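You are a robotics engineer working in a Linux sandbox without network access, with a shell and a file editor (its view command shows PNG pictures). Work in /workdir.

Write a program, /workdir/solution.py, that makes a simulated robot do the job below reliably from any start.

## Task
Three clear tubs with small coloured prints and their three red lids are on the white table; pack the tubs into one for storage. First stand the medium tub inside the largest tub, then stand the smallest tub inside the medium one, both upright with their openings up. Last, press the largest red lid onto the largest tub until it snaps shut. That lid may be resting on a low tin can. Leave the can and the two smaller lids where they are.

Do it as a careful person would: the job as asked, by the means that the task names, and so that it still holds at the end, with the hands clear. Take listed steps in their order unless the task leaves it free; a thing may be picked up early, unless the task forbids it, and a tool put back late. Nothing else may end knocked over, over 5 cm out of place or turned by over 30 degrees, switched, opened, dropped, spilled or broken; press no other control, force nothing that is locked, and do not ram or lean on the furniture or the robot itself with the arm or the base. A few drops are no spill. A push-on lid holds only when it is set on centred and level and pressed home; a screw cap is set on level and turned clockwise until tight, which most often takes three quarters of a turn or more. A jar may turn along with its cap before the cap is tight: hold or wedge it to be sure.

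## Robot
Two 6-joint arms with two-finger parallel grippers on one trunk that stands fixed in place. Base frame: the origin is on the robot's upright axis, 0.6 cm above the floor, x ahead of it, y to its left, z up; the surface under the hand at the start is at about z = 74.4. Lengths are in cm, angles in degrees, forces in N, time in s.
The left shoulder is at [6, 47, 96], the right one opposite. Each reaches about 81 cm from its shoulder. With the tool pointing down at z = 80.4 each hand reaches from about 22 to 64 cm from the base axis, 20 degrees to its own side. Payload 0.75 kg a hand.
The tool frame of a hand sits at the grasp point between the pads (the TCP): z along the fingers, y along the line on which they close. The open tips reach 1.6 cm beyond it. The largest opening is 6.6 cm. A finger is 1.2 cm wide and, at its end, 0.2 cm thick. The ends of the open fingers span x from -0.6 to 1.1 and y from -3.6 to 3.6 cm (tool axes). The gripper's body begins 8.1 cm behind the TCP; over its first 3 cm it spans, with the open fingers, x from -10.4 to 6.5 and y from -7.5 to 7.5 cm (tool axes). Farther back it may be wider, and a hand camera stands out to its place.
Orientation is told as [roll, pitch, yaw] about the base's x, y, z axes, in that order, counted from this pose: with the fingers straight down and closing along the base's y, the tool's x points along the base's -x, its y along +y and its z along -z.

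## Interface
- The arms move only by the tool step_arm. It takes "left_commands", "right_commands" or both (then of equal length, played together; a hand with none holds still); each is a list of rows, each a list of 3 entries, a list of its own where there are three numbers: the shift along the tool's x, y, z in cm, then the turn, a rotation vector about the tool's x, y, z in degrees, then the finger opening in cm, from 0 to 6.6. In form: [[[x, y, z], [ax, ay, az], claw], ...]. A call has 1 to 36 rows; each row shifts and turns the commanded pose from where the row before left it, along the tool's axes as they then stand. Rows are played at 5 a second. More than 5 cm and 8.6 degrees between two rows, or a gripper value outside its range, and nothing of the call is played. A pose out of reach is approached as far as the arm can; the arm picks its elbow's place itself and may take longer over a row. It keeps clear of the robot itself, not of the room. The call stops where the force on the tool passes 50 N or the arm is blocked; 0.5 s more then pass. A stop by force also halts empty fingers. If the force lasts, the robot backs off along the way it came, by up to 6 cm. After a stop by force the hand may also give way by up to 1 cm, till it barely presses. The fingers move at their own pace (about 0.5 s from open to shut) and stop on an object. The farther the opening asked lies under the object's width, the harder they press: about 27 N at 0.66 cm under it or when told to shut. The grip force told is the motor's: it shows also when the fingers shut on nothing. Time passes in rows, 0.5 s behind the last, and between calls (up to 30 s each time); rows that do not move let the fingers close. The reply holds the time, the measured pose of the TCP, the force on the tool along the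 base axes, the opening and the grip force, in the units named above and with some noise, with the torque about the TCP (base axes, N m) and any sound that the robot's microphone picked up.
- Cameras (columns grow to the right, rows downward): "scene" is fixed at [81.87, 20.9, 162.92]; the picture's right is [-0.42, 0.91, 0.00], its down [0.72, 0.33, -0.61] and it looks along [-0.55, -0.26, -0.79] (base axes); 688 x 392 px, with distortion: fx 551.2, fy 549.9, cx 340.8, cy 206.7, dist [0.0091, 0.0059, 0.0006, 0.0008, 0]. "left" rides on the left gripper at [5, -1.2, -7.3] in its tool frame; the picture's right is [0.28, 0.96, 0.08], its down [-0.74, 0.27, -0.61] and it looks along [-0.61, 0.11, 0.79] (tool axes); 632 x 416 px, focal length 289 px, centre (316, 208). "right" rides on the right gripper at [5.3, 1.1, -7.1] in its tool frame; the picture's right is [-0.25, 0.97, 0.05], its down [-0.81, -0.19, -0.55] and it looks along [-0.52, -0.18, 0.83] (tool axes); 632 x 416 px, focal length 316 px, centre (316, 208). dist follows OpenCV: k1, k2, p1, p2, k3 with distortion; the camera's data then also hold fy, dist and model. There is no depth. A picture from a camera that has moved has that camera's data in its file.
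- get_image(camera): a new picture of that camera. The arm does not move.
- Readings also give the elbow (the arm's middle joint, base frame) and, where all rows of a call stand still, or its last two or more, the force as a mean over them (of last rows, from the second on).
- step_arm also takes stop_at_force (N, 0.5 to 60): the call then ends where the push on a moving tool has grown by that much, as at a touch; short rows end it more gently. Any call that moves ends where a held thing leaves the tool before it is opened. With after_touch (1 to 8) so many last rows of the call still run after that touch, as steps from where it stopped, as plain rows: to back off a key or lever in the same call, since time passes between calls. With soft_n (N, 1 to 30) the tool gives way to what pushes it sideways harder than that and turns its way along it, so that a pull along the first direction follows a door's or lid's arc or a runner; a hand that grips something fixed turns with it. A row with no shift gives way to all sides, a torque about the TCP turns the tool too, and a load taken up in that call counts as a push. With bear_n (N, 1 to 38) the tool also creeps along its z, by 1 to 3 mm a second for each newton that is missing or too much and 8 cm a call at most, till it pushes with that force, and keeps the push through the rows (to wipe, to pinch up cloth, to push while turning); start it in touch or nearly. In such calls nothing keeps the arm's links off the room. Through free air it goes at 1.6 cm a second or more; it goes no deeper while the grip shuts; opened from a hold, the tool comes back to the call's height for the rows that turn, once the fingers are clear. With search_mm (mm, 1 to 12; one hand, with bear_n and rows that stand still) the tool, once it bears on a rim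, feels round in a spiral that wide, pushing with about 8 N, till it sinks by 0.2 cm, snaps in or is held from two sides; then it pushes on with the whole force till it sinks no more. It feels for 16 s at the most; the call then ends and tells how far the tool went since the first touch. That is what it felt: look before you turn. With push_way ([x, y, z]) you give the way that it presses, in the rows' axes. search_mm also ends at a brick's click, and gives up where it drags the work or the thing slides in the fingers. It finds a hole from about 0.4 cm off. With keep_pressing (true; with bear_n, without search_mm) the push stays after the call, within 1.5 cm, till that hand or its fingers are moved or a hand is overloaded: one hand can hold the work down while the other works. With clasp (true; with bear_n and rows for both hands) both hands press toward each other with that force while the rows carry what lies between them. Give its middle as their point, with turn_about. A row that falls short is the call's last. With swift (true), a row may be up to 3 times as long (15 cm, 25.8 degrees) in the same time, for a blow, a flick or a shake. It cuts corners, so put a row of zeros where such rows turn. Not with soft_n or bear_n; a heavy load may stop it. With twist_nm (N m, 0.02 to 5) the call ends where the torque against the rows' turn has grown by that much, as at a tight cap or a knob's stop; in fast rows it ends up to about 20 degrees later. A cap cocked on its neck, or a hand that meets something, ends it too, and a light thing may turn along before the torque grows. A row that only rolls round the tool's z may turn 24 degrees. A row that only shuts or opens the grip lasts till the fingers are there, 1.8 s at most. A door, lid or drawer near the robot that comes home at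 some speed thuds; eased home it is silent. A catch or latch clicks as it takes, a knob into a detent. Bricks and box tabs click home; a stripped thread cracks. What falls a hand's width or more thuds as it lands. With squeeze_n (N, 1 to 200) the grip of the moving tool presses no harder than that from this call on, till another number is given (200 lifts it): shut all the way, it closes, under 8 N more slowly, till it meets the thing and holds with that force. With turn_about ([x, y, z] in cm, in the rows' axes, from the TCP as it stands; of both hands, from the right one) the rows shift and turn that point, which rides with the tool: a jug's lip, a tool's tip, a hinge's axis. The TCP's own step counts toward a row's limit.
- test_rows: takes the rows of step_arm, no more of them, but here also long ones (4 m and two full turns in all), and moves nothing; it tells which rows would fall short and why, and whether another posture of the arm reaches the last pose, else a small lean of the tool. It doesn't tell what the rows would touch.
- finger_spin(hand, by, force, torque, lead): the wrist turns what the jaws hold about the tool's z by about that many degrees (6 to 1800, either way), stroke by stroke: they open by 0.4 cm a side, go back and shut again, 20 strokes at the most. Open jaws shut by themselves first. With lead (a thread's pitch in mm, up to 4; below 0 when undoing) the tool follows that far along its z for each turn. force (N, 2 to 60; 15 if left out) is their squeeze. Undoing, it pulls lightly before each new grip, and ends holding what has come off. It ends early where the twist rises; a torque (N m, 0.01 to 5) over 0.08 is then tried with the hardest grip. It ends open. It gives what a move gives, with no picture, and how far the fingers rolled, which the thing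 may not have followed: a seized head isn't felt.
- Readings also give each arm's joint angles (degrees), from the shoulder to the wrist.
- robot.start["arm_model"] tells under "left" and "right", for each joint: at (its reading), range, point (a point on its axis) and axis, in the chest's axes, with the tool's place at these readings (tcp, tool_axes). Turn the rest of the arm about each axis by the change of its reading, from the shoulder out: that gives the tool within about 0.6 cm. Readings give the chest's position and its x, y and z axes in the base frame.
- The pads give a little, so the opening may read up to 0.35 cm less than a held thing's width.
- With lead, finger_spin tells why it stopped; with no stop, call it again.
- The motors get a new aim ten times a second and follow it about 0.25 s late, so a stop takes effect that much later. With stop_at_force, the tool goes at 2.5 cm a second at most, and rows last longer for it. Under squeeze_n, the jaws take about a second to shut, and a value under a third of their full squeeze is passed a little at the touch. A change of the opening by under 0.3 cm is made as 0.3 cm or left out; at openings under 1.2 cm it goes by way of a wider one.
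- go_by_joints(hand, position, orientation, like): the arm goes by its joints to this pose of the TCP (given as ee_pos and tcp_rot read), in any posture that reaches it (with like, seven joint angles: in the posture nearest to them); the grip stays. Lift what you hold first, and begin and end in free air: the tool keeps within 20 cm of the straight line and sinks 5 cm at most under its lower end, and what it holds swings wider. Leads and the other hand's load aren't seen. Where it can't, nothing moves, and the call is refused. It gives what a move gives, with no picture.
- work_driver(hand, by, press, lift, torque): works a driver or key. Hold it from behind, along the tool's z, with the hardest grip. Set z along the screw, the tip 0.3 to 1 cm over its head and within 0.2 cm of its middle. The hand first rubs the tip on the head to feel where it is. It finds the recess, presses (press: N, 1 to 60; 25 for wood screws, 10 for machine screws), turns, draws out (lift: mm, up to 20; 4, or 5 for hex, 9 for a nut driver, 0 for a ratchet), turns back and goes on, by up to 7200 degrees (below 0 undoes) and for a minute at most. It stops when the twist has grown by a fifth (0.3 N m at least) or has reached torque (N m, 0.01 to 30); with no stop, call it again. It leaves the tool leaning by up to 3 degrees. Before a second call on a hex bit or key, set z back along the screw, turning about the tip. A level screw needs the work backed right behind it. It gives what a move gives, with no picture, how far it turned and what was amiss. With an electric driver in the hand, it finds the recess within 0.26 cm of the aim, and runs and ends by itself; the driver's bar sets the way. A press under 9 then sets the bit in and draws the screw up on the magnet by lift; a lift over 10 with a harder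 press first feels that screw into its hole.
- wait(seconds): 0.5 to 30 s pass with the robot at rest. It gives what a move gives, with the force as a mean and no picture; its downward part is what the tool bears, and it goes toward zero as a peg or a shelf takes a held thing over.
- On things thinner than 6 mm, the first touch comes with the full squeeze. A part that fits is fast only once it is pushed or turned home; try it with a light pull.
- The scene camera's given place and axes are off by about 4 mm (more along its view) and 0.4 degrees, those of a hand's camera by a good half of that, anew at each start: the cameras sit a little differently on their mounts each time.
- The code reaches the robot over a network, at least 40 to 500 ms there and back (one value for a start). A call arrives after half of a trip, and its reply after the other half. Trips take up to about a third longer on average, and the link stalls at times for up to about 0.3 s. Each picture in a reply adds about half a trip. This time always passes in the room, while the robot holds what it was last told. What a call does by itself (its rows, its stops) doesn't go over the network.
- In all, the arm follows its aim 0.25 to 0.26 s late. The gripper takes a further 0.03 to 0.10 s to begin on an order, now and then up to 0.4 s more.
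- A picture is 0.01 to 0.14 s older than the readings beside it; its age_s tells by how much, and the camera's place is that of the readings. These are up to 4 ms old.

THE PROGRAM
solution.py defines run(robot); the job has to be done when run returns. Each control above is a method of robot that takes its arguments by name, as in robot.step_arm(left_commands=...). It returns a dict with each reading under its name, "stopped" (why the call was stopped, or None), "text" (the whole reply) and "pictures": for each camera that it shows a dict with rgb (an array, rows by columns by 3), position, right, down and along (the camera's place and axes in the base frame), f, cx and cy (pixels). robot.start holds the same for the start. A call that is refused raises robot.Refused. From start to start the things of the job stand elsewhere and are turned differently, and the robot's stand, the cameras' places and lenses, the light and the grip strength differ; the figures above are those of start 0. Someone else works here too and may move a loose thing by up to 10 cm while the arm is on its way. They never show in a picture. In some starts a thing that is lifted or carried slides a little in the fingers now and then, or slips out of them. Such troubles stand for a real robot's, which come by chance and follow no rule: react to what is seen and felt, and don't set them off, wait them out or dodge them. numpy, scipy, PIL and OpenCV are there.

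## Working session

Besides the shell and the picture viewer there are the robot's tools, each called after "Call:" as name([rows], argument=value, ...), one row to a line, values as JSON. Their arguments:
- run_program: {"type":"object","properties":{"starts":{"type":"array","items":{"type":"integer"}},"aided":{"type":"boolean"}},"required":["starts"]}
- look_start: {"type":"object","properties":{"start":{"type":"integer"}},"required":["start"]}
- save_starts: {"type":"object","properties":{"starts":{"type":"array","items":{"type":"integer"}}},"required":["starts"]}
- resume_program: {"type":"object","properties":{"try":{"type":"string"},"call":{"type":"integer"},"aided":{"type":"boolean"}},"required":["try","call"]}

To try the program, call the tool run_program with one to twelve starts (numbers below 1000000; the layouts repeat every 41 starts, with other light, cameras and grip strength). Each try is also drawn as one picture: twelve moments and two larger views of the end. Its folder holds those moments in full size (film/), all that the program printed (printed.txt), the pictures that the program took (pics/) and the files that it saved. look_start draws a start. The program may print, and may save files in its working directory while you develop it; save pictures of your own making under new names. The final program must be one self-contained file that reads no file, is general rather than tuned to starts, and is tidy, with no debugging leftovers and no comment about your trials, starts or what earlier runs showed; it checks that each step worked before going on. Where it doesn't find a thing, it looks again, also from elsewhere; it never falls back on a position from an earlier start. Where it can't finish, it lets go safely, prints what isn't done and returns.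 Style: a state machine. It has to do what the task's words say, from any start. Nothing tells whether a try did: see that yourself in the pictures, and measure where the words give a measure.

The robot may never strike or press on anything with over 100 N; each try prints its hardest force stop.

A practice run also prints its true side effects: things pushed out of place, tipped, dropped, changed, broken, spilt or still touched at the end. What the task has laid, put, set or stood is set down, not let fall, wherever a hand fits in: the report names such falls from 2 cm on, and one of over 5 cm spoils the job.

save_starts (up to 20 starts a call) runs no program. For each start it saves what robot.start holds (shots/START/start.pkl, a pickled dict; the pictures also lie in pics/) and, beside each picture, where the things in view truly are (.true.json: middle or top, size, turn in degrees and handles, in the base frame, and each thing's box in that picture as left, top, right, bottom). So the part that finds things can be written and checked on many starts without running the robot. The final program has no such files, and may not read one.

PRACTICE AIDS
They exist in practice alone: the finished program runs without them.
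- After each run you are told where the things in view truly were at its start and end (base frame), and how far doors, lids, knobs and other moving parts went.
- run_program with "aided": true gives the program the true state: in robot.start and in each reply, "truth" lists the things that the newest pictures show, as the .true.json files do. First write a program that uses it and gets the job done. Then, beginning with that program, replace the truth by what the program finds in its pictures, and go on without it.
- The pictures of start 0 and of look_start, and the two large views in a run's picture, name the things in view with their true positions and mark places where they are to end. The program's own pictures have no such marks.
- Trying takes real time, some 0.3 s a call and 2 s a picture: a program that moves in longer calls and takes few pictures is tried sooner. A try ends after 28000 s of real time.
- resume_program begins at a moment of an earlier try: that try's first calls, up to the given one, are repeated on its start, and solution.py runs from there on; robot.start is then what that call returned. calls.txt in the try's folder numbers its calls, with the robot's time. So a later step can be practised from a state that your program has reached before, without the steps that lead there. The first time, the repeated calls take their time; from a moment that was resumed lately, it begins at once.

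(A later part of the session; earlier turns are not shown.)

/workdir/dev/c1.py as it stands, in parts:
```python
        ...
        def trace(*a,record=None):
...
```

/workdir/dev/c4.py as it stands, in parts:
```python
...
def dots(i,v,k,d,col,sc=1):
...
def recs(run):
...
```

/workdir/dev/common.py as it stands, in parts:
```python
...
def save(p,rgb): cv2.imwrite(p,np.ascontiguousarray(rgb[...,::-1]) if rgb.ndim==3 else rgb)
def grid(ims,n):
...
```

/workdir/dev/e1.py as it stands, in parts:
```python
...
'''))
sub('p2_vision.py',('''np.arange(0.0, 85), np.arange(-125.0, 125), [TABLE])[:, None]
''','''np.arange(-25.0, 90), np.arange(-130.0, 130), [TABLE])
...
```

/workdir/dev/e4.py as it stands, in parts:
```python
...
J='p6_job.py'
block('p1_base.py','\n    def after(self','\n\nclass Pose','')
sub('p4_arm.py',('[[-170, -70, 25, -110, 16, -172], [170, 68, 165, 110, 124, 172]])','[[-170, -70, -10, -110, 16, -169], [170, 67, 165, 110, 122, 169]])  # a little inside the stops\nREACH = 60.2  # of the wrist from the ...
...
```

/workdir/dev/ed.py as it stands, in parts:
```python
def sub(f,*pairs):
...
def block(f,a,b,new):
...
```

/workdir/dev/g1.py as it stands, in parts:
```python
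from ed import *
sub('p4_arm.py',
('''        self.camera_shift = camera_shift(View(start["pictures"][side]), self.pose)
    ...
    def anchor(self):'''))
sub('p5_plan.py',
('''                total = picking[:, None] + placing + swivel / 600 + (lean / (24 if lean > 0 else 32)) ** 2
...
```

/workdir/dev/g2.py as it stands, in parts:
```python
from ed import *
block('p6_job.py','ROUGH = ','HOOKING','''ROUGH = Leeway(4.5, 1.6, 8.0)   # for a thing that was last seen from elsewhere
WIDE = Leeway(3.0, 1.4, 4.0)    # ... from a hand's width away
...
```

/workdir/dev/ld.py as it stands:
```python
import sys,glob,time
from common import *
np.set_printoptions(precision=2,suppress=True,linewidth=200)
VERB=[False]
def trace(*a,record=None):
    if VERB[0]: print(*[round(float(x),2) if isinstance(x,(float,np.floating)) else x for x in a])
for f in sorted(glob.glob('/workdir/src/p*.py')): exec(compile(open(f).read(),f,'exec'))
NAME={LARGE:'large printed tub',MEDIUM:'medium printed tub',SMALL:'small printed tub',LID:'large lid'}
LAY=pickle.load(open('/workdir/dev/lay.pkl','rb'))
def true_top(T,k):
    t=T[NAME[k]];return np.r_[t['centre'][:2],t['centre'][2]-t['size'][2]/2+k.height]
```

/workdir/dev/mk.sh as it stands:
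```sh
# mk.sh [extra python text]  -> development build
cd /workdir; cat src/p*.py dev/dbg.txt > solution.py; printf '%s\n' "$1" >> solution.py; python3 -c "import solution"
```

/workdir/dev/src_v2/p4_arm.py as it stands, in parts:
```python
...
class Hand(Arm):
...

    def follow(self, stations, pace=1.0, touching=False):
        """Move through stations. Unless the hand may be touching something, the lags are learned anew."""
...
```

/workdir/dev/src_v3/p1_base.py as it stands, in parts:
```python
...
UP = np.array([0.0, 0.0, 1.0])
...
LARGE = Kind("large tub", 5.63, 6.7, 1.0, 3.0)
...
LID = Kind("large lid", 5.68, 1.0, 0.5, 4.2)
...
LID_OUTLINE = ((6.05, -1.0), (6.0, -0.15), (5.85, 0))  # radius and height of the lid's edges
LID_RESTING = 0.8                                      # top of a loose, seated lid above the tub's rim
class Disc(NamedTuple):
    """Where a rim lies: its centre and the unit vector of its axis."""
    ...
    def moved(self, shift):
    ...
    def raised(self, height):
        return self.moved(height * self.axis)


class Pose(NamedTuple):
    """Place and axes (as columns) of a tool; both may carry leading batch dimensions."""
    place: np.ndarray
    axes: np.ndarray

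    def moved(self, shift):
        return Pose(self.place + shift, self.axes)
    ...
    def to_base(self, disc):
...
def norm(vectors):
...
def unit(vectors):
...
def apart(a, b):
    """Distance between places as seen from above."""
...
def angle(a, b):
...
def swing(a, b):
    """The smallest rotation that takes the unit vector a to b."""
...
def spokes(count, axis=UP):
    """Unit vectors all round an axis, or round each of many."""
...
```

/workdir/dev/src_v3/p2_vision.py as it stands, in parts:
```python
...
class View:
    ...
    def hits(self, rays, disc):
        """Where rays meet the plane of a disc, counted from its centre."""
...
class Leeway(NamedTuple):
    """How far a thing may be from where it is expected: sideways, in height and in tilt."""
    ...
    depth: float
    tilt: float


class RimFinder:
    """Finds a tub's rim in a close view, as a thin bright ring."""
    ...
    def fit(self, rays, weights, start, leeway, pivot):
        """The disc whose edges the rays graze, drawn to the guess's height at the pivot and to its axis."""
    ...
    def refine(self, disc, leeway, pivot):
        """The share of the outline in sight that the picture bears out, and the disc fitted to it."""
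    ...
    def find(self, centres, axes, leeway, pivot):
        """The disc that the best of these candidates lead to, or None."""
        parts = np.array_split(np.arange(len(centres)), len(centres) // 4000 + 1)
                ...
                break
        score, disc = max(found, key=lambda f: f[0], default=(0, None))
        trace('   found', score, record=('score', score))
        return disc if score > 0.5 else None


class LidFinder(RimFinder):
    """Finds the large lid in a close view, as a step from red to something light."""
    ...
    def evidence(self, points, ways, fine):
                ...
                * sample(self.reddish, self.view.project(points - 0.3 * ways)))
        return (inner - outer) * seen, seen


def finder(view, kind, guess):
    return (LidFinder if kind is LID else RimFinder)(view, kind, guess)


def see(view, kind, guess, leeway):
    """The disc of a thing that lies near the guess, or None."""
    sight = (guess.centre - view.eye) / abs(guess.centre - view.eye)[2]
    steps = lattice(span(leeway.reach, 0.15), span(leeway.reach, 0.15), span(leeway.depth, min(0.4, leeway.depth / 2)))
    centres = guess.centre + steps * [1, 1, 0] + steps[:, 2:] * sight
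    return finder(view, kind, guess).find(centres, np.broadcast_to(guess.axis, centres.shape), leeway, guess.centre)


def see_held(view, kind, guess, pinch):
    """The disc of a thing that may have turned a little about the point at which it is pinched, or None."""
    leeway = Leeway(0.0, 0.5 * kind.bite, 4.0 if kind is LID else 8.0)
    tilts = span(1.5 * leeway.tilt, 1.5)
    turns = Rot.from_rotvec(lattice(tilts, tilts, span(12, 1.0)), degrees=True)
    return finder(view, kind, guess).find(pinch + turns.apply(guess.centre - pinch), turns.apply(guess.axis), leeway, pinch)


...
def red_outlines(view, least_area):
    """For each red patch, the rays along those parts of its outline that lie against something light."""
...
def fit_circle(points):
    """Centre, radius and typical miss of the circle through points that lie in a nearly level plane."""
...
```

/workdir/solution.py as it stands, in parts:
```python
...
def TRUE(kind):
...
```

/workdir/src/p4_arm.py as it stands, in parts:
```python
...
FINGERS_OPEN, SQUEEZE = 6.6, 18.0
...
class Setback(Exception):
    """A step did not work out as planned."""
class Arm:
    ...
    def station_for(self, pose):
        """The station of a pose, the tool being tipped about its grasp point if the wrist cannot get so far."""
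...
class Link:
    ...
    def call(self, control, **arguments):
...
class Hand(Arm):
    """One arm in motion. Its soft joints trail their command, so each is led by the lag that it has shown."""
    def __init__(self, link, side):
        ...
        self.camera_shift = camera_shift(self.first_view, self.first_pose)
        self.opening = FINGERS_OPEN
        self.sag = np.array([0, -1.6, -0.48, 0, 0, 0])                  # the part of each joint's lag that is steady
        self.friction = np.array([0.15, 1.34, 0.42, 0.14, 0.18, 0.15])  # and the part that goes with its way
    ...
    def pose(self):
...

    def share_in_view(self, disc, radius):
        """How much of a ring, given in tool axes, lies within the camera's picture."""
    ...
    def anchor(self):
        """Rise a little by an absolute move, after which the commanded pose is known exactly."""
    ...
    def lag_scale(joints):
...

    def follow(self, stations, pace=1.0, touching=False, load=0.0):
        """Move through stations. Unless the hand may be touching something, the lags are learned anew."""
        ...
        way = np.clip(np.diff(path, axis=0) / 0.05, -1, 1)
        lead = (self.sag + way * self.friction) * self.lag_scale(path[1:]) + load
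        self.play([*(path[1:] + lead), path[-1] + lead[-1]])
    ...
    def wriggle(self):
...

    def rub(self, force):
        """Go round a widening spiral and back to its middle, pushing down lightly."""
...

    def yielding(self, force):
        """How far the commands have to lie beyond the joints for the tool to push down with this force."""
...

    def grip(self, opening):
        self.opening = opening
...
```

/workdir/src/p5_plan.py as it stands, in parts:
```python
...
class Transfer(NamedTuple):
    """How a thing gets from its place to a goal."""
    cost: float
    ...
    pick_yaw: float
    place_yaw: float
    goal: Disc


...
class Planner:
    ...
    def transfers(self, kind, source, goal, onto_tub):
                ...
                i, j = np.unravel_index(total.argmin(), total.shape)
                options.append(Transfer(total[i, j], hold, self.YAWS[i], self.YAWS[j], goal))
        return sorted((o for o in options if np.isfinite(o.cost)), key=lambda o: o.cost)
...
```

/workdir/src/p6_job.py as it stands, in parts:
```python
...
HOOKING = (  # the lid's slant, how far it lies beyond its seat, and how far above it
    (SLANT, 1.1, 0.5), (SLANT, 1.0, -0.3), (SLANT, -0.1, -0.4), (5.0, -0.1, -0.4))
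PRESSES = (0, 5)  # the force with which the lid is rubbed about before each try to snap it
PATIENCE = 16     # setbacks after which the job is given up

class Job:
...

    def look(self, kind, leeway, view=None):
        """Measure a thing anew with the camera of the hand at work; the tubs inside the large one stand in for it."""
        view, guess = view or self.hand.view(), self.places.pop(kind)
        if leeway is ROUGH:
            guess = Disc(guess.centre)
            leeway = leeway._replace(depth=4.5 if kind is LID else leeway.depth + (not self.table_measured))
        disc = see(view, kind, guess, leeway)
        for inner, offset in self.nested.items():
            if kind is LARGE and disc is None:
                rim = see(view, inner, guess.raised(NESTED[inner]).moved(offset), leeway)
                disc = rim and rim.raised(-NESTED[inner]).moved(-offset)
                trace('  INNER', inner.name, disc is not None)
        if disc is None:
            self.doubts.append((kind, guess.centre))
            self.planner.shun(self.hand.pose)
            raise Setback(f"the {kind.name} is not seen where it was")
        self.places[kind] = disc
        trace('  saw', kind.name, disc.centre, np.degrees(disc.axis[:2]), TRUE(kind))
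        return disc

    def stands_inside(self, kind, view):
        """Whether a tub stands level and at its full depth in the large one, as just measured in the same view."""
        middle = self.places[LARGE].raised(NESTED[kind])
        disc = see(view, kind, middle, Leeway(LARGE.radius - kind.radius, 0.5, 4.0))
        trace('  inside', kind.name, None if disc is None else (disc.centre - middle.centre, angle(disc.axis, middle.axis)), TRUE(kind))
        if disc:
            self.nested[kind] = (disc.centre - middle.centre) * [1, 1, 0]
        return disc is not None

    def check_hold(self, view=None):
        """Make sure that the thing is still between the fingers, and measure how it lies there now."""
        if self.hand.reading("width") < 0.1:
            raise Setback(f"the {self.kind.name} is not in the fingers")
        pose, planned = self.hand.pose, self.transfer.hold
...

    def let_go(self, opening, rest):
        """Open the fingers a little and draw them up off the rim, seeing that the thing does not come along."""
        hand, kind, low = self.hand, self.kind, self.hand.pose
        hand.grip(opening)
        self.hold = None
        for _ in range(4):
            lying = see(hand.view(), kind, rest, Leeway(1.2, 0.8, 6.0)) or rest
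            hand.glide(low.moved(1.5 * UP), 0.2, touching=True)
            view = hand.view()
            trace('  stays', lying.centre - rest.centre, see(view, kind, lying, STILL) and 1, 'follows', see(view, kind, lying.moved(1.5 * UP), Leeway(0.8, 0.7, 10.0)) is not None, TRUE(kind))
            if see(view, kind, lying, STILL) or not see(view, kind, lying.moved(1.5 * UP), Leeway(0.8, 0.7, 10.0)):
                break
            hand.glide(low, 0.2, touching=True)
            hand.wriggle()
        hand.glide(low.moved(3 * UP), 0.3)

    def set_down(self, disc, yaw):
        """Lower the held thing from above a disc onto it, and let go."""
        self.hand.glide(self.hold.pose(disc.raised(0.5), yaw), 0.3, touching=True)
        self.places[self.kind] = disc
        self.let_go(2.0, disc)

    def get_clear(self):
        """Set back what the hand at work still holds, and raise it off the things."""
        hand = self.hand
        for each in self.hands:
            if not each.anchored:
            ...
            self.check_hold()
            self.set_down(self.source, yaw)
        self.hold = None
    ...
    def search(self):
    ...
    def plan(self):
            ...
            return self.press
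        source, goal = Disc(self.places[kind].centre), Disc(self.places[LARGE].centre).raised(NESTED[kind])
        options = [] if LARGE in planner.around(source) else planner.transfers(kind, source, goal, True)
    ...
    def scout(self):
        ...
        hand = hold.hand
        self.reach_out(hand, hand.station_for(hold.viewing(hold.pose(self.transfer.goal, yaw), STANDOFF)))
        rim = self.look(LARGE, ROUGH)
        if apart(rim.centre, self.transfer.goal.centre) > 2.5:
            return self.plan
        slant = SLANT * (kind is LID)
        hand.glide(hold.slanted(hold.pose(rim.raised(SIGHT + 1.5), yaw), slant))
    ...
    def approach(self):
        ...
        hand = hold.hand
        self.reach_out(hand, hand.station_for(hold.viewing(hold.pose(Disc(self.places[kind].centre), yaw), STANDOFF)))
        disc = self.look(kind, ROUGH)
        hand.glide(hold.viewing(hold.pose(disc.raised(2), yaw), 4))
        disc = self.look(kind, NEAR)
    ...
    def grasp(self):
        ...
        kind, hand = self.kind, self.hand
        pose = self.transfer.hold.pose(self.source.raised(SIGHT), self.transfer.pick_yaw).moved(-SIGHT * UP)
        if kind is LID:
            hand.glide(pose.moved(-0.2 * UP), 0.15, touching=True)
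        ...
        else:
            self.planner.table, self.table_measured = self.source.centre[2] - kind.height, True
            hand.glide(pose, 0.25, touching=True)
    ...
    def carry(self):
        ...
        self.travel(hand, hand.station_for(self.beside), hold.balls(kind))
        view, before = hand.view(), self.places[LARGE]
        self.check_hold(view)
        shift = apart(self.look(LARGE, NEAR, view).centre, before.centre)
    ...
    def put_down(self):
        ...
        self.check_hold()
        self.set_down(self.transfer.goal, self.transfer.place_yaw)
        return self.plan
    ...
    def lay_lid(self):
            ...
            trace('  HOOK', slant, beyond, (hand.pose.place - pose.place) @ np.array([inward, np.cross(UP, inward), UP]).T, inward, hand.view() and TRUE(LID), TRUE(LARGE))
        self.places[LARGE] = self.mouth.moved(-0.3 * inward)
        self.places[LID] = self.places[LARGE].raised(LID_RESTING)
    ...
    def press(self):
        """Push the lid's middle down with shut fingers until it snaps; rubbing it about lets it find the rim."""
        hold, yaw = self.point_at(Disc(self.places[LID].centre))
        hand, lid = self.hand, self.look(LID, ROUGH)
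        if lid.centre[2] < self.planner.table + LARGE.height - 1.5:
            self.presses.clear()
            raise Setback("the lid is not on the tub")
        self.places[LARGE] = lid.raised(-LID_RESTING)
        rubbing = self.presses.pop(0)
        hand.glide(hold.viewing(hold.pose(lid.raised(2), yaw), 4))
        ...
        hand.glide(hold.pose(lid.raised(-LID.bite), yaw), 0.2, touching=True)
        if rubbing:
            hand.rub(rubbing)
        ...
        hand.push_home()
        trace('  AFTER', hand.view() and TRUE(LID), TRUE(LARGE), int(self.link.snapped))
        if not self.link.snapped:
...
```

View /workdir/dev/t.png

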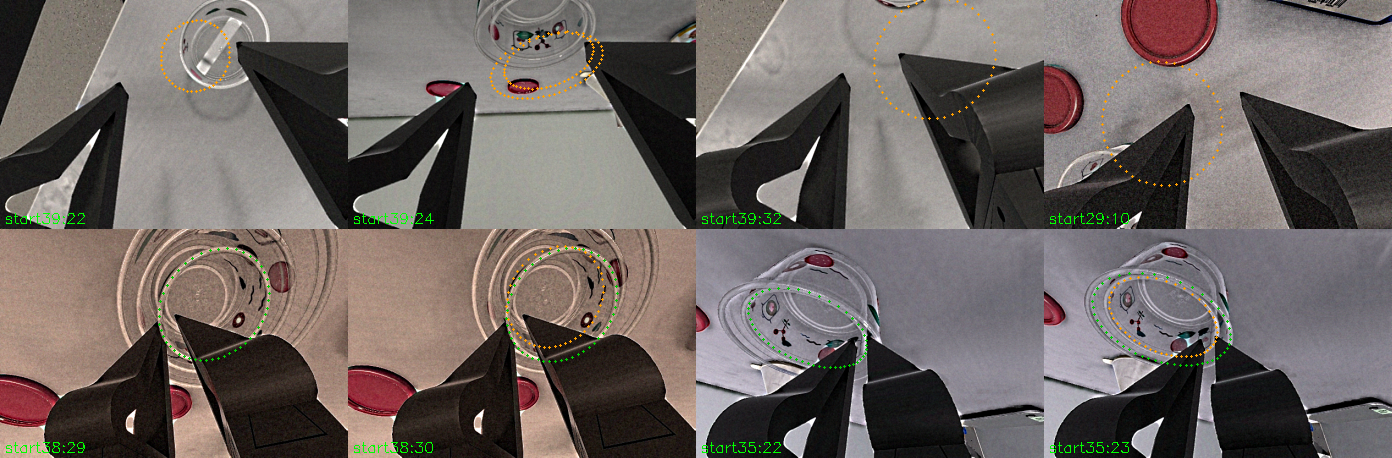

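```bash
cd /workdir; awk '/view 21/,/view 23/' runs/029_start39/trace.txt | grep -v "route\|  move" | cut -c1-125; grep -h "saw large tub" runs/02[89]_*/trace.txt | python3 -c "
import sys,re,numpy as np
a=np.array([l.split('[')[2].split(']')[0].split() for l in sys.stdin],float);print(np.percentile(np.hypot(*a.T),[10,50,90,99,100]))"; grep -h "grip 0.0\|grip 1.0" -B1 runs/029_start38/trace.txt | grep -o "grip [0-9.]*\| w [0-9.]*" | head -12 | paste -s; cat > dev/gw.py <<'E'
import glob,re,sys,numpy as np
for d in sorted(sum([glob.glob(f'/workdir/runs/{a}_*') for a in sys.argv[1:]],[])):
    W=None;o=[]
    for l in open(d+'/trace.txt'):
        if l.startswith('  grip 0.0'): W=[]
        if l.startswith('  grip 1.0') and W: o.append('%d:%d'%(100*W[0],100*np.mean(W[1:])));W=None
        m=re.search(r' w ([\d.]+)',l)
        if W is not None and m: W.append(float(m[1]))
    print(d.split('start')[1],*o,end=' | ')
E
python3 dev/gw.py 023 028 029
```

```text
  view 21
   cand [-0.1   1.14  1.18] [-1.24 -2.24] score 1.0 stray 0.95 vote 0.81
   found 0.91
  saw large tub [53.66 -0.45 84.41] [ 4.51 -8.66] | true [52.7, -0.5] 82.2 tilt 0
STATE approach 85.2
  view 22
   cand [ 1.91  1.81 -0.88] [0.28 2.86] score 0.46 stray 0.61 vote 0.47
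   cand [ 1.92  1.81 -0.85] [0.44 3.27] score 0.48 stray 0.62 vote 0.38
   cand [1.94 1.68 2.24] [-1.93  4.95] score 0.64 stray 1.59 vote 0.38
   cand [ 2.2   2.05 -1.17] [12.34  5.69] score 0.62 stray 1.74 vote 0.34
   cand [1.75 1.61 1.01] [ 6.21 13.34] score 0.56 stray 2.1 vote 0.33
   found 0.44
SETBACK approach the small tub is not seen where it was
STATE recover 89.6
STATE plan 89.6
STATE survey 89.6
  view 23
[1.06472104 2.83594781 5.62571715 8.79469672 9.7640002 ]
 w 2.99	grip 0.0	 w 0.37	grip 1.0	 w 1.01	 w 3.12	grip 0.0	 w 0.33	grip 1.0	 w 1.03	grip 0.0	 w 0.73
1 31:31 37:37 | 13 36:32 36:32 | 14 36:33 36:30 | 16 28:26 25:25 | 2 32:32 35:35 | 4 37:30 | 5 27:24 34:31 | 6 32:26 36:30 | 7 28:28 36:31 | 9 36:32 36:32 | 17 34:34 38:37 | 18 38:35 32:26 | 19 32:32 38:36 | 20 35:31 35:31 | 21 30:30 35:35 | 22 30:28 42:31 | 23 28:24 36:31 | 24 32:32 25:22 | 25 40:40 30:23 | 26 30:26 41:30 | 27 38:32 35:26 | 28 35:35 35:27 | 29 30:31 37:35 | 30 30:24 35:30 | 31 35:32 35:35 | 32 32:24 36:32 | 33 39:34 28:26 | 34 31:31 34:29 | 35 36:31 34:32 | 36 31:28 27:20 | 37 32:30 30:25 | 38 37:33 33:22 | 39 32:27 36:35 | 40 24:22 34:34 | 
```

```bash
cd /workdir/dev; cat > h1.py <<'E'
from c4 import *
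O=[]
for d in sorted(glob.glob('/workdir/runs/02[89]_*')):
    R,V=recs(d.split('/')[-1]);sk={};lastb={}
    for r in R:
        if r[0]=='see' and r[4] and r[6] and r[4][0] in(4.5,1.5,1.8,3.0,2.5):
            v=V[r[1]];h=v.focal[0];a=r[6][1];S=sk.get(h,np.eye(3));b=v.axes@S@v.axes.T@a
            if r[4][0]==4.5 and h in sk: O.append((angle(a,UP),angle(b,UP),angle(a,lastb[h]),angle(unit(a+b),UP)))
            sk[h]=v.axes.T@swing(b,UP)@v.axes@S;lastb[h]=a
print(np.percentile(O,[10,50,90,97,100],axis=0))
E
python3 h1.py
```

```text
[[ 0.85  0.61  0.41  0.72]
 [ 2.61  2.12  1.32  2.06]
 [ 4.88  6.07  3.4   5.02]
 [ 7.76  8.47  4.75  6.41]
 [ 9.15 12.31 10.54  8.95]]
```

```bash
cd /workdir; for r in 029_start38 029_start37 028_start26; do t=$(grep -m1 "STATE press" runs/$r/trace.txt | cut -d' ' -f3); echo $r $t; awk -v t=$t '$2>t' runs/$r/calls.txt | head -8 | paste -s; done; grep -m1 -A40 "STATE press" runs/029_start38/trace.txt | grep "move" | cut -c1-60; grep -m1 -A40 "STATE press" runs/029_start37/trace.txt | grep -m1 "move" | cut -c1-60; sh dev/mk.sh '
def MAIN(robot):
    side = min(("left", "right"), key=lambda s: robot.start[s + "_ee_pos"][2]); h = mini(robot, side); p = h.pose
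    h.view(); trace("BEFORE", TRUE(LID), TRUE(LARGE))
    r = h.link.call("step_arm", bear_n=26, search_mm=9, push_way=(-UP @ p.axes).tolist(), **{side + "_commands": [[[0, 0, 0], [0, 0, 0], 0]] * 5})
    h.view(); trace("AFTER", r["time"] - robot.start["time"], h.pose.place - p.place, h.reading("contact_force"), TRUE(LID), TRUE(LARGE))
'
```

```text
029_start38 161.1
128 161.2 s get_image	129 161.3 s test_rows	130 165.8 s step_arm	131 165.8 s get_image	132 168.4 s step_arm	133 168.4 s get_image	134 170.4 s step_arm	135 172.2 s step_arm
029_start37 153.0
112 153.1 s get_image	113 153.3 s test_rows	114 154.9 s step_arm	115 155.0 s get_image	116 157.3 s step_arm	117 157.4 s get_image	118 159.3 s step_arm	119 160.9 s step_arm
028_start26 157.5
112 157.6 s get_image	113 157.8 s test_rows	114 159.2 s step_arm	115 159.3 s get_image	116 161.9 s step_arm	117 162.0 s get_image	118 164.0 s step_arm	119 165.6 s step_arm
  move right [ 40.08 -14.35  94.75] err [ 0.16 -0.06  0.13] 
  move right [ 43.56 -12.77  90.95] err [ 0.12 -0.01  0.04] 
  move right [ 44.68 -11.75  86.3 ] err [0.12 0.17 0.11] lag
  move right [ 44.63 -11.95  84.18] err [ 0.04 -0.04 -0.01] 
  move right [ 44.65 -11.96  86.3 ] err [ 0.02 -0.01  0.12] 
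  move right [ 44.61 -11.96  91.54] err [-0.07 -0.05  0.13] 
  move right [ 41.55 -14.45  94.81] err [0.   0.02 0.12] lag
  move right [ 43.49 -12.88  90.93] err [ 0.01 -0.04  0.05] 
  move left [40.93  7.41 94.26] err [ 0.   -0.05  0.13] lag 
```

Call:
resume_program(try="029_start38", call=135, aided=true)

```text
start 38: the program ran to its end; ended at 190 s after 3 calls; force stops 0; side effects: tub large/cap is still touched; picture: runs/030_start38/film.png
truly, at the start (base frame, cm): medium printed tub middle [40.9, -35.1, 78.1], turned 56.0 degrees; tub large top [44.1, -13.3, 75.6], turned 78.0 degrees; small printed tub middle [23.3, -22.5, 77.5], turned -156.0 degrees; tub medium top [40.9, -35.1, 75.6], turned 56.0 degrees; large printed tub middle [44.1, -13.3, 78.7], turned 78.0 degrees; large lid middle [45.6, 11.1, 79.3], turned -100.0 degrees; can of tuna middle [45.6, 11.1, 77.2], turned -100.0 degrees; porridge oats box middle [40.3, -58.1, 86.1], turned -97.0 degrees; washing-up liquid pump middle [58.7, -55.8, 93.2], slid to -0.0 (shut 0.0, open 1.3); kitchen roll middle [70.4, 0.5, 86.8], turned -161.0 degrees; small lid middle [60.7, -16.3, 75.8], turned -131.0 degrees; medium lid middle [59.0, -36.3, 75.8], turned -102.0 degrees; washing-up liquid middle [58.0, -56.7, 82.6], turned 140.0 degrees
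truly, at the end (base frame, cm): medium printed tub middle [45.0, -14.5, 78.4], turned 74.0 degrees; tub large top [44.7, -14.2, 75.6], turned 78.0 degrees; tub medium top [45.0, -14.5, 75.9], turned 74.0 degrees; large printed tub middle [44.7, -14.3, 78.7], turned 78.0 degrees; large lid middle [45.1, -14.0, 82.4], turned -148.0 degrees; small lid middle [60.7, -16.3, 75.8], turned -131.0 degrees; can of tuna middle [45.6, 11.2, 77.2], turned -101.0 degrees; medium lid middle [59.0, -36.3, 75.8], turned -102.0 degrees; kitchen roll middle [70.4, 0.5, 86.8], turned -161.0 degrees; kitchen scale middle [38.7, 63.0, 76.2], turned -95.0 degrees; porridge oats box middle [40.3, -58.1, 86.1], turned -97.0 degrees; washing-up liquid middle [58.0, -56.7, 82.6], turned 140.0 degrees
truly, parts that move: washing-up liquid pump slides from 0 (shut) to 13 (open) mm: -0 at the start, -0 to -0 on the way, -0 at the end
```

Call:
resume_program(try="029_start37", call=119, aided=true)

```text
start 37: the program ran to its end; ended at 165 s after 3 calls; force stops 0; side effects: tub large/cap is still touched; picture: runs/031_start37/film.png
truly, at the start (base frame, cm): medium printed tub middle [39.9, -28.6, 78.1], turned 10.0 degrees; tub large top [44.2, 4.5, 75.6], turned -128.0 degrees; small printed tub middle [24.4, -3.5, 77.5], turned -4.0 degrees; tub medium top [39.9, -28.6, 75.6], turned 10.0 degrees; large printed tub middle [44.2, 4.5, 78.7], turned -128.0 degrees; large lid middle [49.5, 24.7, 79.3], turned -61.0 degrees; can of tuna middle [49.5, 24.7, 77.2], turned -61.0 degrees; kitchen roll middle [68.7, 19.6, 86.8], turned 78.0 degrees; small lid middle [60.7, -9.0, 75.8], turned -104.0 degrees; washing-up liquid pump middle [55.2, -42.4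, 93.2], slid to -0.0 (shut 0.0, open 1.3); washing-up liquid middle [54.4, -41.4, 82.7], turned 37.0 degrees; medium lid middle [60.6, -28.9, 75.8], turned -86.0 degrees
truly, at the end (base frame, cm): large printed tub middle [44.7, 3.5, 78.7], turned -126.0 degrees; large lid middle [44.7, 3.5, 81.9], turned -84.0 degrees; small lid middle [60.7, -9.0, 75.8], turned -104.0 degrees; can of tuna middle [49.4, 24.7, 77.2], turned -61.0 degrees; porridge oats box middle [46.8, -54.7, 86.0], turned -75.0 degrees; kitchen roll middle [68.7, 19.6, 86.8], turned 78.0 degrees; washing-up liquid pump middle [55.2, -42.4, 93.2], slid to -0.0 (shut 0.0, open 1.3); washing-up liquid middle [54.4, -41.4, 82.7], turned 37.0 degrees; medium lid middle [60.6, -28.9, 75.8], turned -86.0 degrees
truly, parts that move: washing-up liquid pump slides from 0 (shut) to 13 (open) mm: -0 at the start, -0 to -0 on the way, -0 at the end; kitchen scale tare button slides from 0 (shut) to 2 (open) mm: -0 at the start, -0 to -0 on the way, -0 at the end
```

```bash
cd /workdir; grep -hv "  view" runs/03[01]*/trace.txt | cut -c1-320
```

```text
BEFORE | true [44.3, -13.5] 83.0 tilt 2 | true [44.0, -13.7] 82.0 tilt 0
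  TEXT the right tool went since the first touch: [0.72, -0.52, -0.01]
AFTER 17.5 [ 0.81 -0.54 -0.16] [14.  16.6 13. ] | true [45.1, -14.0] 82.9 tilt 2 | true [44.7, -14.2] 82.0 tilt 0
BEFORE | true [44.0, 4.3] 83.0 tilt 2 | true [44.2, 4.1] 82.0 tilt 0
  TEXT the left tool went since the first touch: [0.49, -0.56, -0.52] / heard: snap / stopped in row 5 (left hand): it sank and bears again, or is held from two sides; the commanded pose is now the measured one
AFTER 3.7 [ 0.63 -0.67 -0.54] [ 4.3 -4.2  2.4] | true [44.7, 3.5] 82.4 tilt 0 | true [44.7, 3.5] 82.0 tilt 0
```

```bash
cd /workdir/dev; cat > g3.py <<'E'
from ed import *
block('p4_arm.py','    def rub(','    def yielding','')
sub('p4_arm.py',
("def follow(self, stations, pace=1.0, touching=False, load=0.0):","def follow(self, stations, pace=1.0, touching=False):"),
(" * self.lag_scale(path[1:]) + load"," * self.lag_scale(path[1:])"),
('''    def grip(self''','''    def seek(self):
        """Feel round in a spiral while pushing down, until what is under the fingers sinks in; then lift off."""
        self.anchored = False
        self.link.call("step_arm", bear_n=32, search_mm=8, push_way=(-UP @ self.pose.axes).tolist(),
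                       **{f"{self.side}_commands": self.rows_through([self.command] * 5)})
        self.anchor()

    def grip(self'''),
('''        self.opening = FINGERS_OPEN
        self.sag''','''        self.vertical = UP  # as it seems to the camera: the hand's true axes are some degrees off their readings
        self.opening = FINGERS_OPEN
        self.sag'''),
('''    def share_in_view''','''    def seeming(self, disc):
        """How a disc seems to lie to this hand's camera from where it is now."""
        return Pose(self.pose.place, swing(UP, self.vertical)).to_base(disc.moved(-self.pose.place))

    def actual(self, disc):
        """How a disc lies that this hand's camera has just seen."""
        return Pose(self.pose.place, swing(self.vertical, UP)).to_base(disc.moved(-self.pose.place))

    def share_in_view'''))
block('p6_job.py','    def look(','    def check_hold','''    def look(self, kind, leeway, view=None):
        """Measure a thing anew, and give it as it seems to the hand at work. Inner tubs stand in for the large one."""
        hand, view, known = self.hand, view or self.hand.view(), self.places.pop(kind)
        if leeway is ROUGH:
            known = Disc(known.centre)
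            leeway = leeway._replace(depth=4.5 if kind is LID else leeway.depth + (not self.table_measured))
        guess = hand.seeming(known)
        disc = see(view, kind, guess, leeway)
        for inner, offset in self.nested.items():
            if kind is LARGE and disc is None:
                rim = see(view, inner, guess.raised(NESTED[inner]).moved(offset), leeway)
                disc = rim and rim.raised(-NESTED[inner]).moved(-offset)
                trace('  INNER', inner.name, disc is not None)
        if disc is None:
            self.doubts.append((kind, known.centre))
            self.planner.shun(hand.pose)
            raise Setback(f"the {kind.name} is not seen where it was")
        if kind is not LID:
            hand.vertical = unit(hand.vertical + 3 * disc.axis)
        self.places[kind] = hand.actual(disc)
        trace('  saw', kind.name, disc.centre, np.degrees(disc.axis[:2]), TRUE(kind))
        return disc

    def stands_inside(self, kind, view):
        """Whether a tub stands level and at its full depth in the large one, as just measured in the same view."""
        middle = self.hand.seeming(self.places[LARGE]).raised(NESTED[kind])
        disc = see(view, kind, middle, Leeway(LARGE.radius - kind.radius, 0.5, 4.0))
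        trace('  inside', kind.name, None if disc is None else (disc.centre - middle.centre, angle(disc.axis, middle.axis)), TRUE(kind))
        if disc:
            self.nested[kind] = (disc.centre - middle.centre) * [1, 1, 0]
        return disc is not None

''')
block('p6_job.py','    def let_go','    def get_clear','''    def let_go(self, opening, rest):
        """Open the fingers a little and draw them up off the rim. What clings to them is stood down and shaken off."""
        hand, kind, low = self.hand, self.kind, self.hand.pose
        fall = np.clip((low.to_base(self.hold.disc).centre - rest.centre) @ rest.axis, 0, 1.2)
        standing = low.moved((fall + 0.3) * (0.4 * self.hold.inward(low) - UP))
        hand.grip(opening)
        self.hold = None
        for _ in range(5):
            lying = see(hand.view(), kind, rest, Leeway(1.2, 0.8, 6.0)) or rest
            hand.glide(low.moved(1.5 * UP), 0.2, touching=True)
            view = hand.view()
            trace('  stays', lying.centre - rest.centre, see(view, kind, lying, STILL) and 1, 'follows', see(view, kind, lying.moved(1.5 * UP), Leeway(0.8, 0.7, 10.0)) is not None, TRUE(kind))
            if see(view, kind, lying, STILL) or not see(view, kind, lying.moved(1.5 * UP), Leeway(0.8, 0.7, 10.0)):
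                break
            hand.glide(standing, 0.2, touching=True)
            hand.wriggle()
        hand.glide(low.moved(3 * UP), 0.3)

    def set_down(self, centre, yaw):
        """Lower the held thing until its rim lies level about this centre, and let go."""
        rest = Disc(centre, self.hand.vertical)
        self.hand.glide(self.hold.pose(rest.raised(0.5), yaw), 0.3, touching=True)
        self.places[self.kind] = Disc(centre)
        self.let_go(2.0, rest)

''')
sub('p6_job.py',
("self.set_down(self.source, yaw)","self.set_down(self.source.centre, yaw)"),
("self.set_down(self.transfer.goal, self","self.set_down(self.transfer.goal.centre, self"),
("if apart(rim.centre, self.transfer.goal.centre) > 2.5","if apart(self.places[LARGE].centre, self.transfer.goal.centre) > 3"),
("self.source.centre[2] - kind.height, True","self.places[kind].centre[2] - kind.height, True"),
("view, before = hand.view(), self.places[LARGE]\n","view, before = hand.view(), hand.seeming(self.places[LARGE])\n"),
("(SLANT, -0.1, -0.4), (5.0, -0.1, -0.4))","(SLANT, -0.05, -0.4), (5.0, -0.2, -0.4))"),
("PRESSES = (0, 5)  # the force with which the lid is rubbed about before each try to snap it","PRESSES = (Hand.push_home, Hand.seek, Hand.push_home)  # tried in turn before the lid is laid anew"),
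("PATIENCE = 16     #","PATIENCE = 16  #"),
("rubbing = self.presses.pop(0)","push = self.presses.pop(0)"),
("; rubbing it about lets it find the rim.","."))
block('p6_job.py','        if rubbing:',"        trace('  AFTER'",'        push(hand)\n')
E
python3 g3.py; cd ..; python3 dev/sm.py 023_start7; grep -n "saw large lid\|lead large lid" runs/023_start7/trace.txt | cut -c1-120
```

```text
023_start7 |r18(0.8) |r0(0.0) |r18(1.9) !!36:grasp fingers missed rim of large lid!! |r-25(1.4) !!42:approach large lid is not seen where it was!! inm@44T inm@45T inm@47F ins@47F !!47:scout large tub is not seen where it was!! inm@51T |r31(3.5) !!55:grasp fingers do not get down over large lid!! inm@57F ins@57T inm@59F ins@59F !!59:scout large tub is not seen where it was!! search inm@68T inm@69T inm@71T |r31(6.2) !!74:approach large lid is not seen where it was!! => Not done
13:  lead large lid [ 60.21 -72.52  78.5 ] 1.41 
288:  saw large lid [ 60.92 -74.11  80.27] [-0.82 -4.02] | true [60.8, -73.6] 80.3 tilt 0
293:  saw large lid [ 61.5  -73.78  80.69] [-0.89 -3.94] | true [60.8, -73.6] 80.3 tilt 0
298:  saw large lid [ 61.71 -73.71  80.71] [-1.01 -4.23] | true [60.8, -73.6] 80.3 tilt 0
352:  saw large lid [ 63.92 -78.21  80.54] [-0.62 -0.22] | true [64.8, -80.7] 78.8 tilt 20
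369:  lead large lid [ 64.26 -79.96  78.5 ] 1.05 | true [64.8, -80.7] 78.8 tilt 20
509:  saw large lid [ 65.75 -81.04  77.42] [ 5.86 -5.53] | true [64.8, -80.7] 78.8 tilt 20
518:  saw large lid [ 65.22 -80.73  77.37] [ 7.29 -7.48] | true [64.8, -80.7] 78.8 tilt 20
525:  saw large lid [ 66.53 -79.97  77.26] [ 7.61 -8.33] | true [64.8, -80.7] 78.8 tilt 20
738:  saw large lid [ 68.11 -81.47  76.14] [ 1.81 -3.86] | true [65.8, -80.8] 78.8 tilt 19
747:  saw large lid [ 66.5  -81.32  76.33] [ 0.8  -4.97] | true [65.8, -80.8] 78.8 tilt 19
```

```bash
cd /workdir/dev; cat > h2.py <<'E'
from c4 import *
def see_aslant(view, guess):
    search, leeway = LidFinder(view, LID, guess), Leeway(6.0, 6.0, 45.0)
    discs = []
    for rays in red_outlines(view, 1500):
        centre, radius, _ = fit_circle(view.hits(rays, guess))
        start = Disc(view.eye + (guess.centre + centre - view.eye) * LID_OUTLINE[0][0] / radius, guess.axis)
        discs += [search.fit(rays, 0.2, start._replace(axis=unit(guess.axis+.3*w)), leeway, guess.centre)[0] for w in spokes(4)]
    discs = [d for d in discs if apart(d.centre, guess.centre) < leeway.reach]
    print([(d.centre.round(1).tolist(),np.degrees(d.axis[:2]).round().tolist(),round(search.refine(d,leeway,guess.centre)[0],2)) for d in discs])
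    return search.find(*map(np.array, zip(*discs)), leeway, guess.centre) if discs else None
R,V=recs('023_start7');ims=[]
for r in R:
    if r[0]=='see' and r[2]=='large lid' and r[4] and r[1]>34:
        v=V[r[1]];t=time.time();d=see_aslant(v,Disc(r[3][0]));print(r[1],r[4],d and (d.centre,angle(d.axis,UP)),round(time.time()-t,1))
        i=v.rgb.copy()
        if d: dots(i,v,LID,d,(0,255,0))
        ims.append(cv2.resize(i,None,fx=.5,fy=.5))
save('t.png',grid(ims,3))
E
python3 h2.py | sed 's/np.float..//g'
```

```text
[([61.5, -73.8, 80.7], [-1.0, -4.0], (0.96)), ([61.5, -73.8, 80.7], [-1.0, -4.0], (0.96)), ([61.5, -73.8, 80.7], [-1.0, -4.0], (0.96)), ([61.5, -73.8, 80.7], [-1.0, -4.0], (0.96))]
35 (1.5, 0.8, 4.0) (array([ 61.49, -73.78,  80.69]), (4.022205409618218)) 0.2
[([61.7, -73.7, 80.7], [-1.0, -4.0], (0.98)), ([61.7, -73.7, 80.7], [-1.0, -4.0], (0.98)), ([61.7, -73.7, 80.7], [-1.0, -4.0], (0.99)), ([61.7, -73.7, 80.7], [-1.0, -4.0], (0.99))]
36 (1.0, 0.4, 2.0) (array([ 61.72, -73.71,  80.71]), (4.399457759854302)) 0.1
[([64.1, -78.7, 77.9], [-14.0, 37.0], (0.67))]
41 (4.5, 4.5, 7.0) None 0.1
[([65.2, -80.7, 79.0], [5.0, -22.0], (0.99)), ([64.6, -79.8, 79.1], [-12.0, 4.0], (1.0)), ([64.6, -79.8, 79.1], [-12.0, 4.0], (1.0)), ([65.2, -80.7, 79.0], [5.0, -22.0], (0.99))]
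42 (1.5, 0.8, 4.0) (array([ 65.2 , -80.7 ,  79.01]), (22.509053510115834)) 0.1
[([65.2, -81.5, 79.2], [7.0, -22.0], (0.86)), ([65.2, -81.5, 79.2], [7.0, -22.0], (0.9)), ([65.2, -81.5, 79.2], [7.0, -22.0], (0.86))]
53 (4.5, 4.5, 7.0) (array([ 65.23, -81.54,  79.26]), (23.83751026423801)) 0.2
[([64.9, -81.1, 79.0], [7.0, -22.0], (0.87)), ([64.9, -81.1, 79.0], [7.0, -22.0], (0.87)), ([64.9, -81.1, 79.0], [7.0, -22.0], (0.86)), ([64.9, -81.1, 79.0], [7.0, -22.0], (0.86))]
54 (1.5, 0.8, 4.0) (array([ 64.92, -81.09,  79.01]), (23.81680758303283)) 0.1
[([64.7, -80.9, 78.7], [7.0, -22.0], (0.51)), ([64.7, -80.9, 78.7], [7.0, -22.0], (0.77)), ([64.7, -80.9, 78.7], [7.0, -22.0], (0.77)), ([64.7, -80.9, 78.7], [7.0, -22.0], (0.77))]
55 (1.0, 0.4, 2.0) None 0.2
[([66.2, -81.7, 79.2], [6.0, -22.0], (0.91)), ([66.2, -81.7, 79.2], [6.0, -22.0], (0.96)), ([66.2, -81.7, 79.2], [6.0, -22.0], (0.91)), ([66.2, -81.7, 79.2], [6.0, -22.0], (0.91))]
72 (4.5, 4.5, 7.0) (array([ 66.15, -81.7 ,  79.17]), (23.66494660648565)) 0.2
[([65.9, -81.3, 79.0], [6.0, -23.0], (0.8)), ([65.9, -81.3, 79.0], [6.0, -23.0], (0.83)), ([65.9, -81.3, 79.0], [6.0, -23.0], (0.8)), ([65.9, -81.3, 79.0], [6.0, -23.0], (0.8))]
73 (1.5, 0.8, 4.0) (array([ 65.88, -81.25,  78.98]), (23.921054605226285)) 0.1
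[([66.4, -81.3, 78.6], [4.0, -22.0], (0.79)), ([66.4, -81.3, 78.6], [4.0, -22.0], (0.8)), ([66.4, -81.3, 78.6], [4.0, -22.0], (0.79)), ([66.4, -81.3, 78.6], [4.0, -22.0], (0.79))]
74 (1.0, 0.4, 2.0) (array([ 67.84, -80.69,  77.76]), (24.9598528920941)) 0.2
```

View /workdir/dev/t.png

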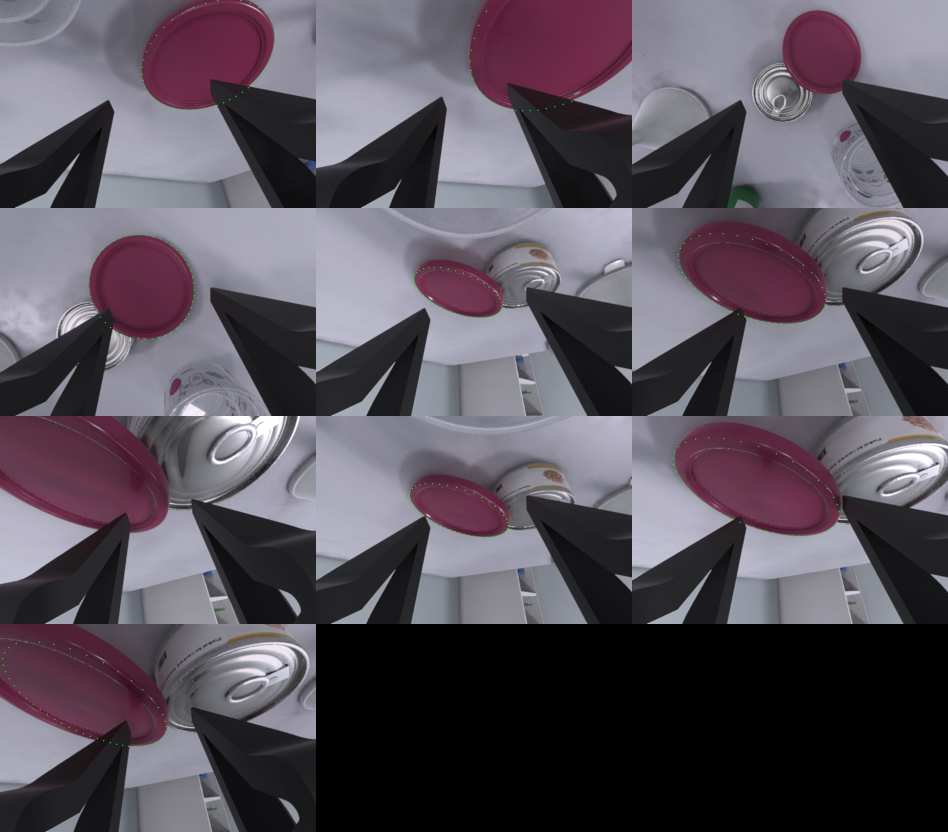

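```bash
cd /workdir/dev; cat > g4.py <<'E'
from ed import *
sub('p1_base.py',('''        return self.moved(height * self.axis)
''','''        return self.moved(height * self.axis)

    def levelled(self):
        """The disc without such tilt as may be an error of measurement."""
        return self if angle(self.axis, UP) > 11 else Disc(self.centre)

    def resembles(self, other):
        return norm((self.centre - other.centre) * [1, 1, 2]) < 4 and angle(self.axis, other.axis) < 11
'''))
sub('p2_vision.py',
('"""The disc that the best of these candidates lead to, or None."""','"""The score and the disc that the best of these candidates lead to."""'),
('''        score, disc = max(found, key=lambda f: f[0], default=(0, None))
        trace('   found', score, record=('score', score))
        return disc if score > 0.5 else None
''','''        trace('   found', max([f[0] for f in found], default=0))
        return best_match(found)
'''),
('''        return (inner - outer) * seen, seen

''','''        return (inner - outer) * seen, seen

    def find_aslant(self):
        """The score and the disc of a lid that leans on something, fitted to the red outlines from all sides."""
        view, guess, leeway, discs = self.view, self.guess, Leeway(6.0, 6.0, 45.0), []
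        for rays in red_outlines(view, 1500):
            centre, radius, _ = fit_circle(view.hits(rays, guess))
            centre = view.eye + (guess.centre + centre - view.eye) * self.edges[0, 0] / radius
            discs += [self.fit(rays, 0.2, Disc(centre, unit(guess.axis + 0.3 * way)), leeway, guess.centre)[0]
                      for way in spokes(4)]
        found = [self.refine(disc, leeway, guess.centre) for disc in discs if norm(disc.centre - guess.centre) < 7]
        return best_match([(score - angle(disc.axis, guess.axis) / 300, disc) for score, disc in found if score > 0.75])


def best_match(matches):
    return max(matches, key=lambda match: match[0], default=(0, None))

'''),
('''    return finder(view, kind, guess).find(centres, np.broadcast_to(guess.axis, centres.shape), leeway, guess.centre)
''','''    search = finder(view, kind, guess)
    score, disc = search.find(centres, np.broadcast_to(guess.axis, centres.shape), leeway, guess.centre)
    if kind is LID and leeway.aslant and score < 0.8:
        score, disc = best_match([(score, disc), search.find_aslant()])
    return disc if score > 0.5 else None
'''),
('''    return finder(view, kind, guess).find(pinch + turns.apply(guess.centre - pinch), turns.apply(guess.axis), leeway, pinch)
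''','''    centres, axes = pinch + turns.apply(guess.centre - pinch), turns.apply(guess.axis)
    score, disc = finder(view, kind, guess).find(centres, axes, leeway, pinch)
    return disc if score > 0.5 else None
'''),
('''    tilt: float

''','''    tilt: float
    aslant: bool = False  # whether a lid may also be leaning on something

'''))
block('p6_job.py','ROUGH = ','HOOKING','''ROUGH = Leeway(4.5, 1.6, 8.0, aslant=True)  # for a thing that was last seen from elsewhere
WIDE = Leeway(3.0, 1.4, 4.0)                # ... from a hand's width away
NEAR = Leeway(1.8, 0.9, 4.0, aslant=True)   # ... from a little farther off
CLOSE = Leeway(1.0, 0.4, 2.0)               # ... from almost here
STILL = Leeway(0.3, 0.25, 1.5)              # ... a moment ago
''')
sub('p5_plan.py',("    place_yaw: float\n","    place_yaw: float\n    source: Disc\n"),("self.YAWS[j], goal))","self.YAWS[j], source, goal))"),
('"""How a thing gets from its place to a goal."""','"""How a thing gets from where it lies to a goal."""'))
sub('p6_job.py',
("            known = Disc(known.centre)\n","            known = known.levelled()\n"),
("        if disc is None:\n            self.doubts","        if disc is None or hand.actual(disc).centre[2] < self.planner.table - 0.8:\n            self.doubts"),
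("source, goal = Disc(self.places[kind].centre), ","source, goal = self.places[kind].levelled(), "),
('''        self.reach_out(hand, hand.station_for(hold.viewing(hold.pose(self.transfer.goal, yaw), STANDOFF)))
        rim = self.look(LARGE, ROUGH)
        if apart(self.places[LARGE].centre, self.transfer.goal.centre) > 3:
            return self.plan
''','''        self.reach_out(hand, hand.station_for(hold.viewing(hold.pose(self.transfer.goal, yaw), STANDOFF)))
        rim = self.look(LARGE, ROUGH)
        if apart(self.places[LARGE].centre, self.transfer.goal.centre) > 3.5:
            raise Setback("the large tub stands elsewhere than planned for")
'''),
('''hold.pose(Disc(self.places[kind].centre), yaw), STANDOFF)))
        disc = self.look(kind, ROUGH)
''','''hold.pose(self.transfer.source, yaw), STANDOFF)))
        disc = self.look(kind, ROUGH)
        if not self.places[kind].resembles(self.transfer.source):
            raise Setback(f"the {kind.name} lies otherwise than planned for")
'''),
('''        pose = self.transfer.hold.pose(self.source.raised(SIGHT), self.transfer.pick_yaw).moved(-SIGHT * UP)
''','''        above = self.transfer.hold.pose(self.source.raised(SIGHT), self.transfer.pick_yaw)
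        pose = above.moved(-SIGHT * self.places[kind].levelled().axis)
'''),
("self.set_down(self.source.centre, yaw)","self.set_down(self.source, yaw)"),
("self.set_down(self.transfer.goal.centre, self","self.set_down(Disc(self.transfer.goal.centre, self.hand.vertical), self"))
block('p6_job.py','    def set_down','    def get_clear','''    def set_down(self, disc, yaw):
        """Lower the held thing from above a disc onto it, and let go."""
        self.hand.glide(self.hold.pose(disc.raised(0.5), yaw), 0.3, touching=True)
        self.places[self.kind] = self.hand.actual(disc)
        self.let_go(2.0, disc)

''')
sub('p6_job.py',("self.places[LARGE] = self.mouth.moved(-0.3 * inward)","self.places[LARGE] = hand.actual(self.mouth.moved(-0.3 * inward))"),
('''        if lid.centre[2] < self.planner.table + LARGE.height - 1.5:''','''        if self.places[LID].centre[2] < self.planner.table + LARGE.height - 1.5 or angle(self.places[LID].axis, UP) > 13:'''),
('raise Setback("the lid is not on the tub")','raise Setback("the lid does not lie flat on the tub")'),
("self.places[LARGE] = lid.raised(-LID_RESTING)","self.places[LARGE] = self.places[LID].raised(-LID_RESTING)"))
E
python3 g4.py; cd ..; sh dev/mk.sh 'PATIENCE=9'
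```

```text
(no output)
```

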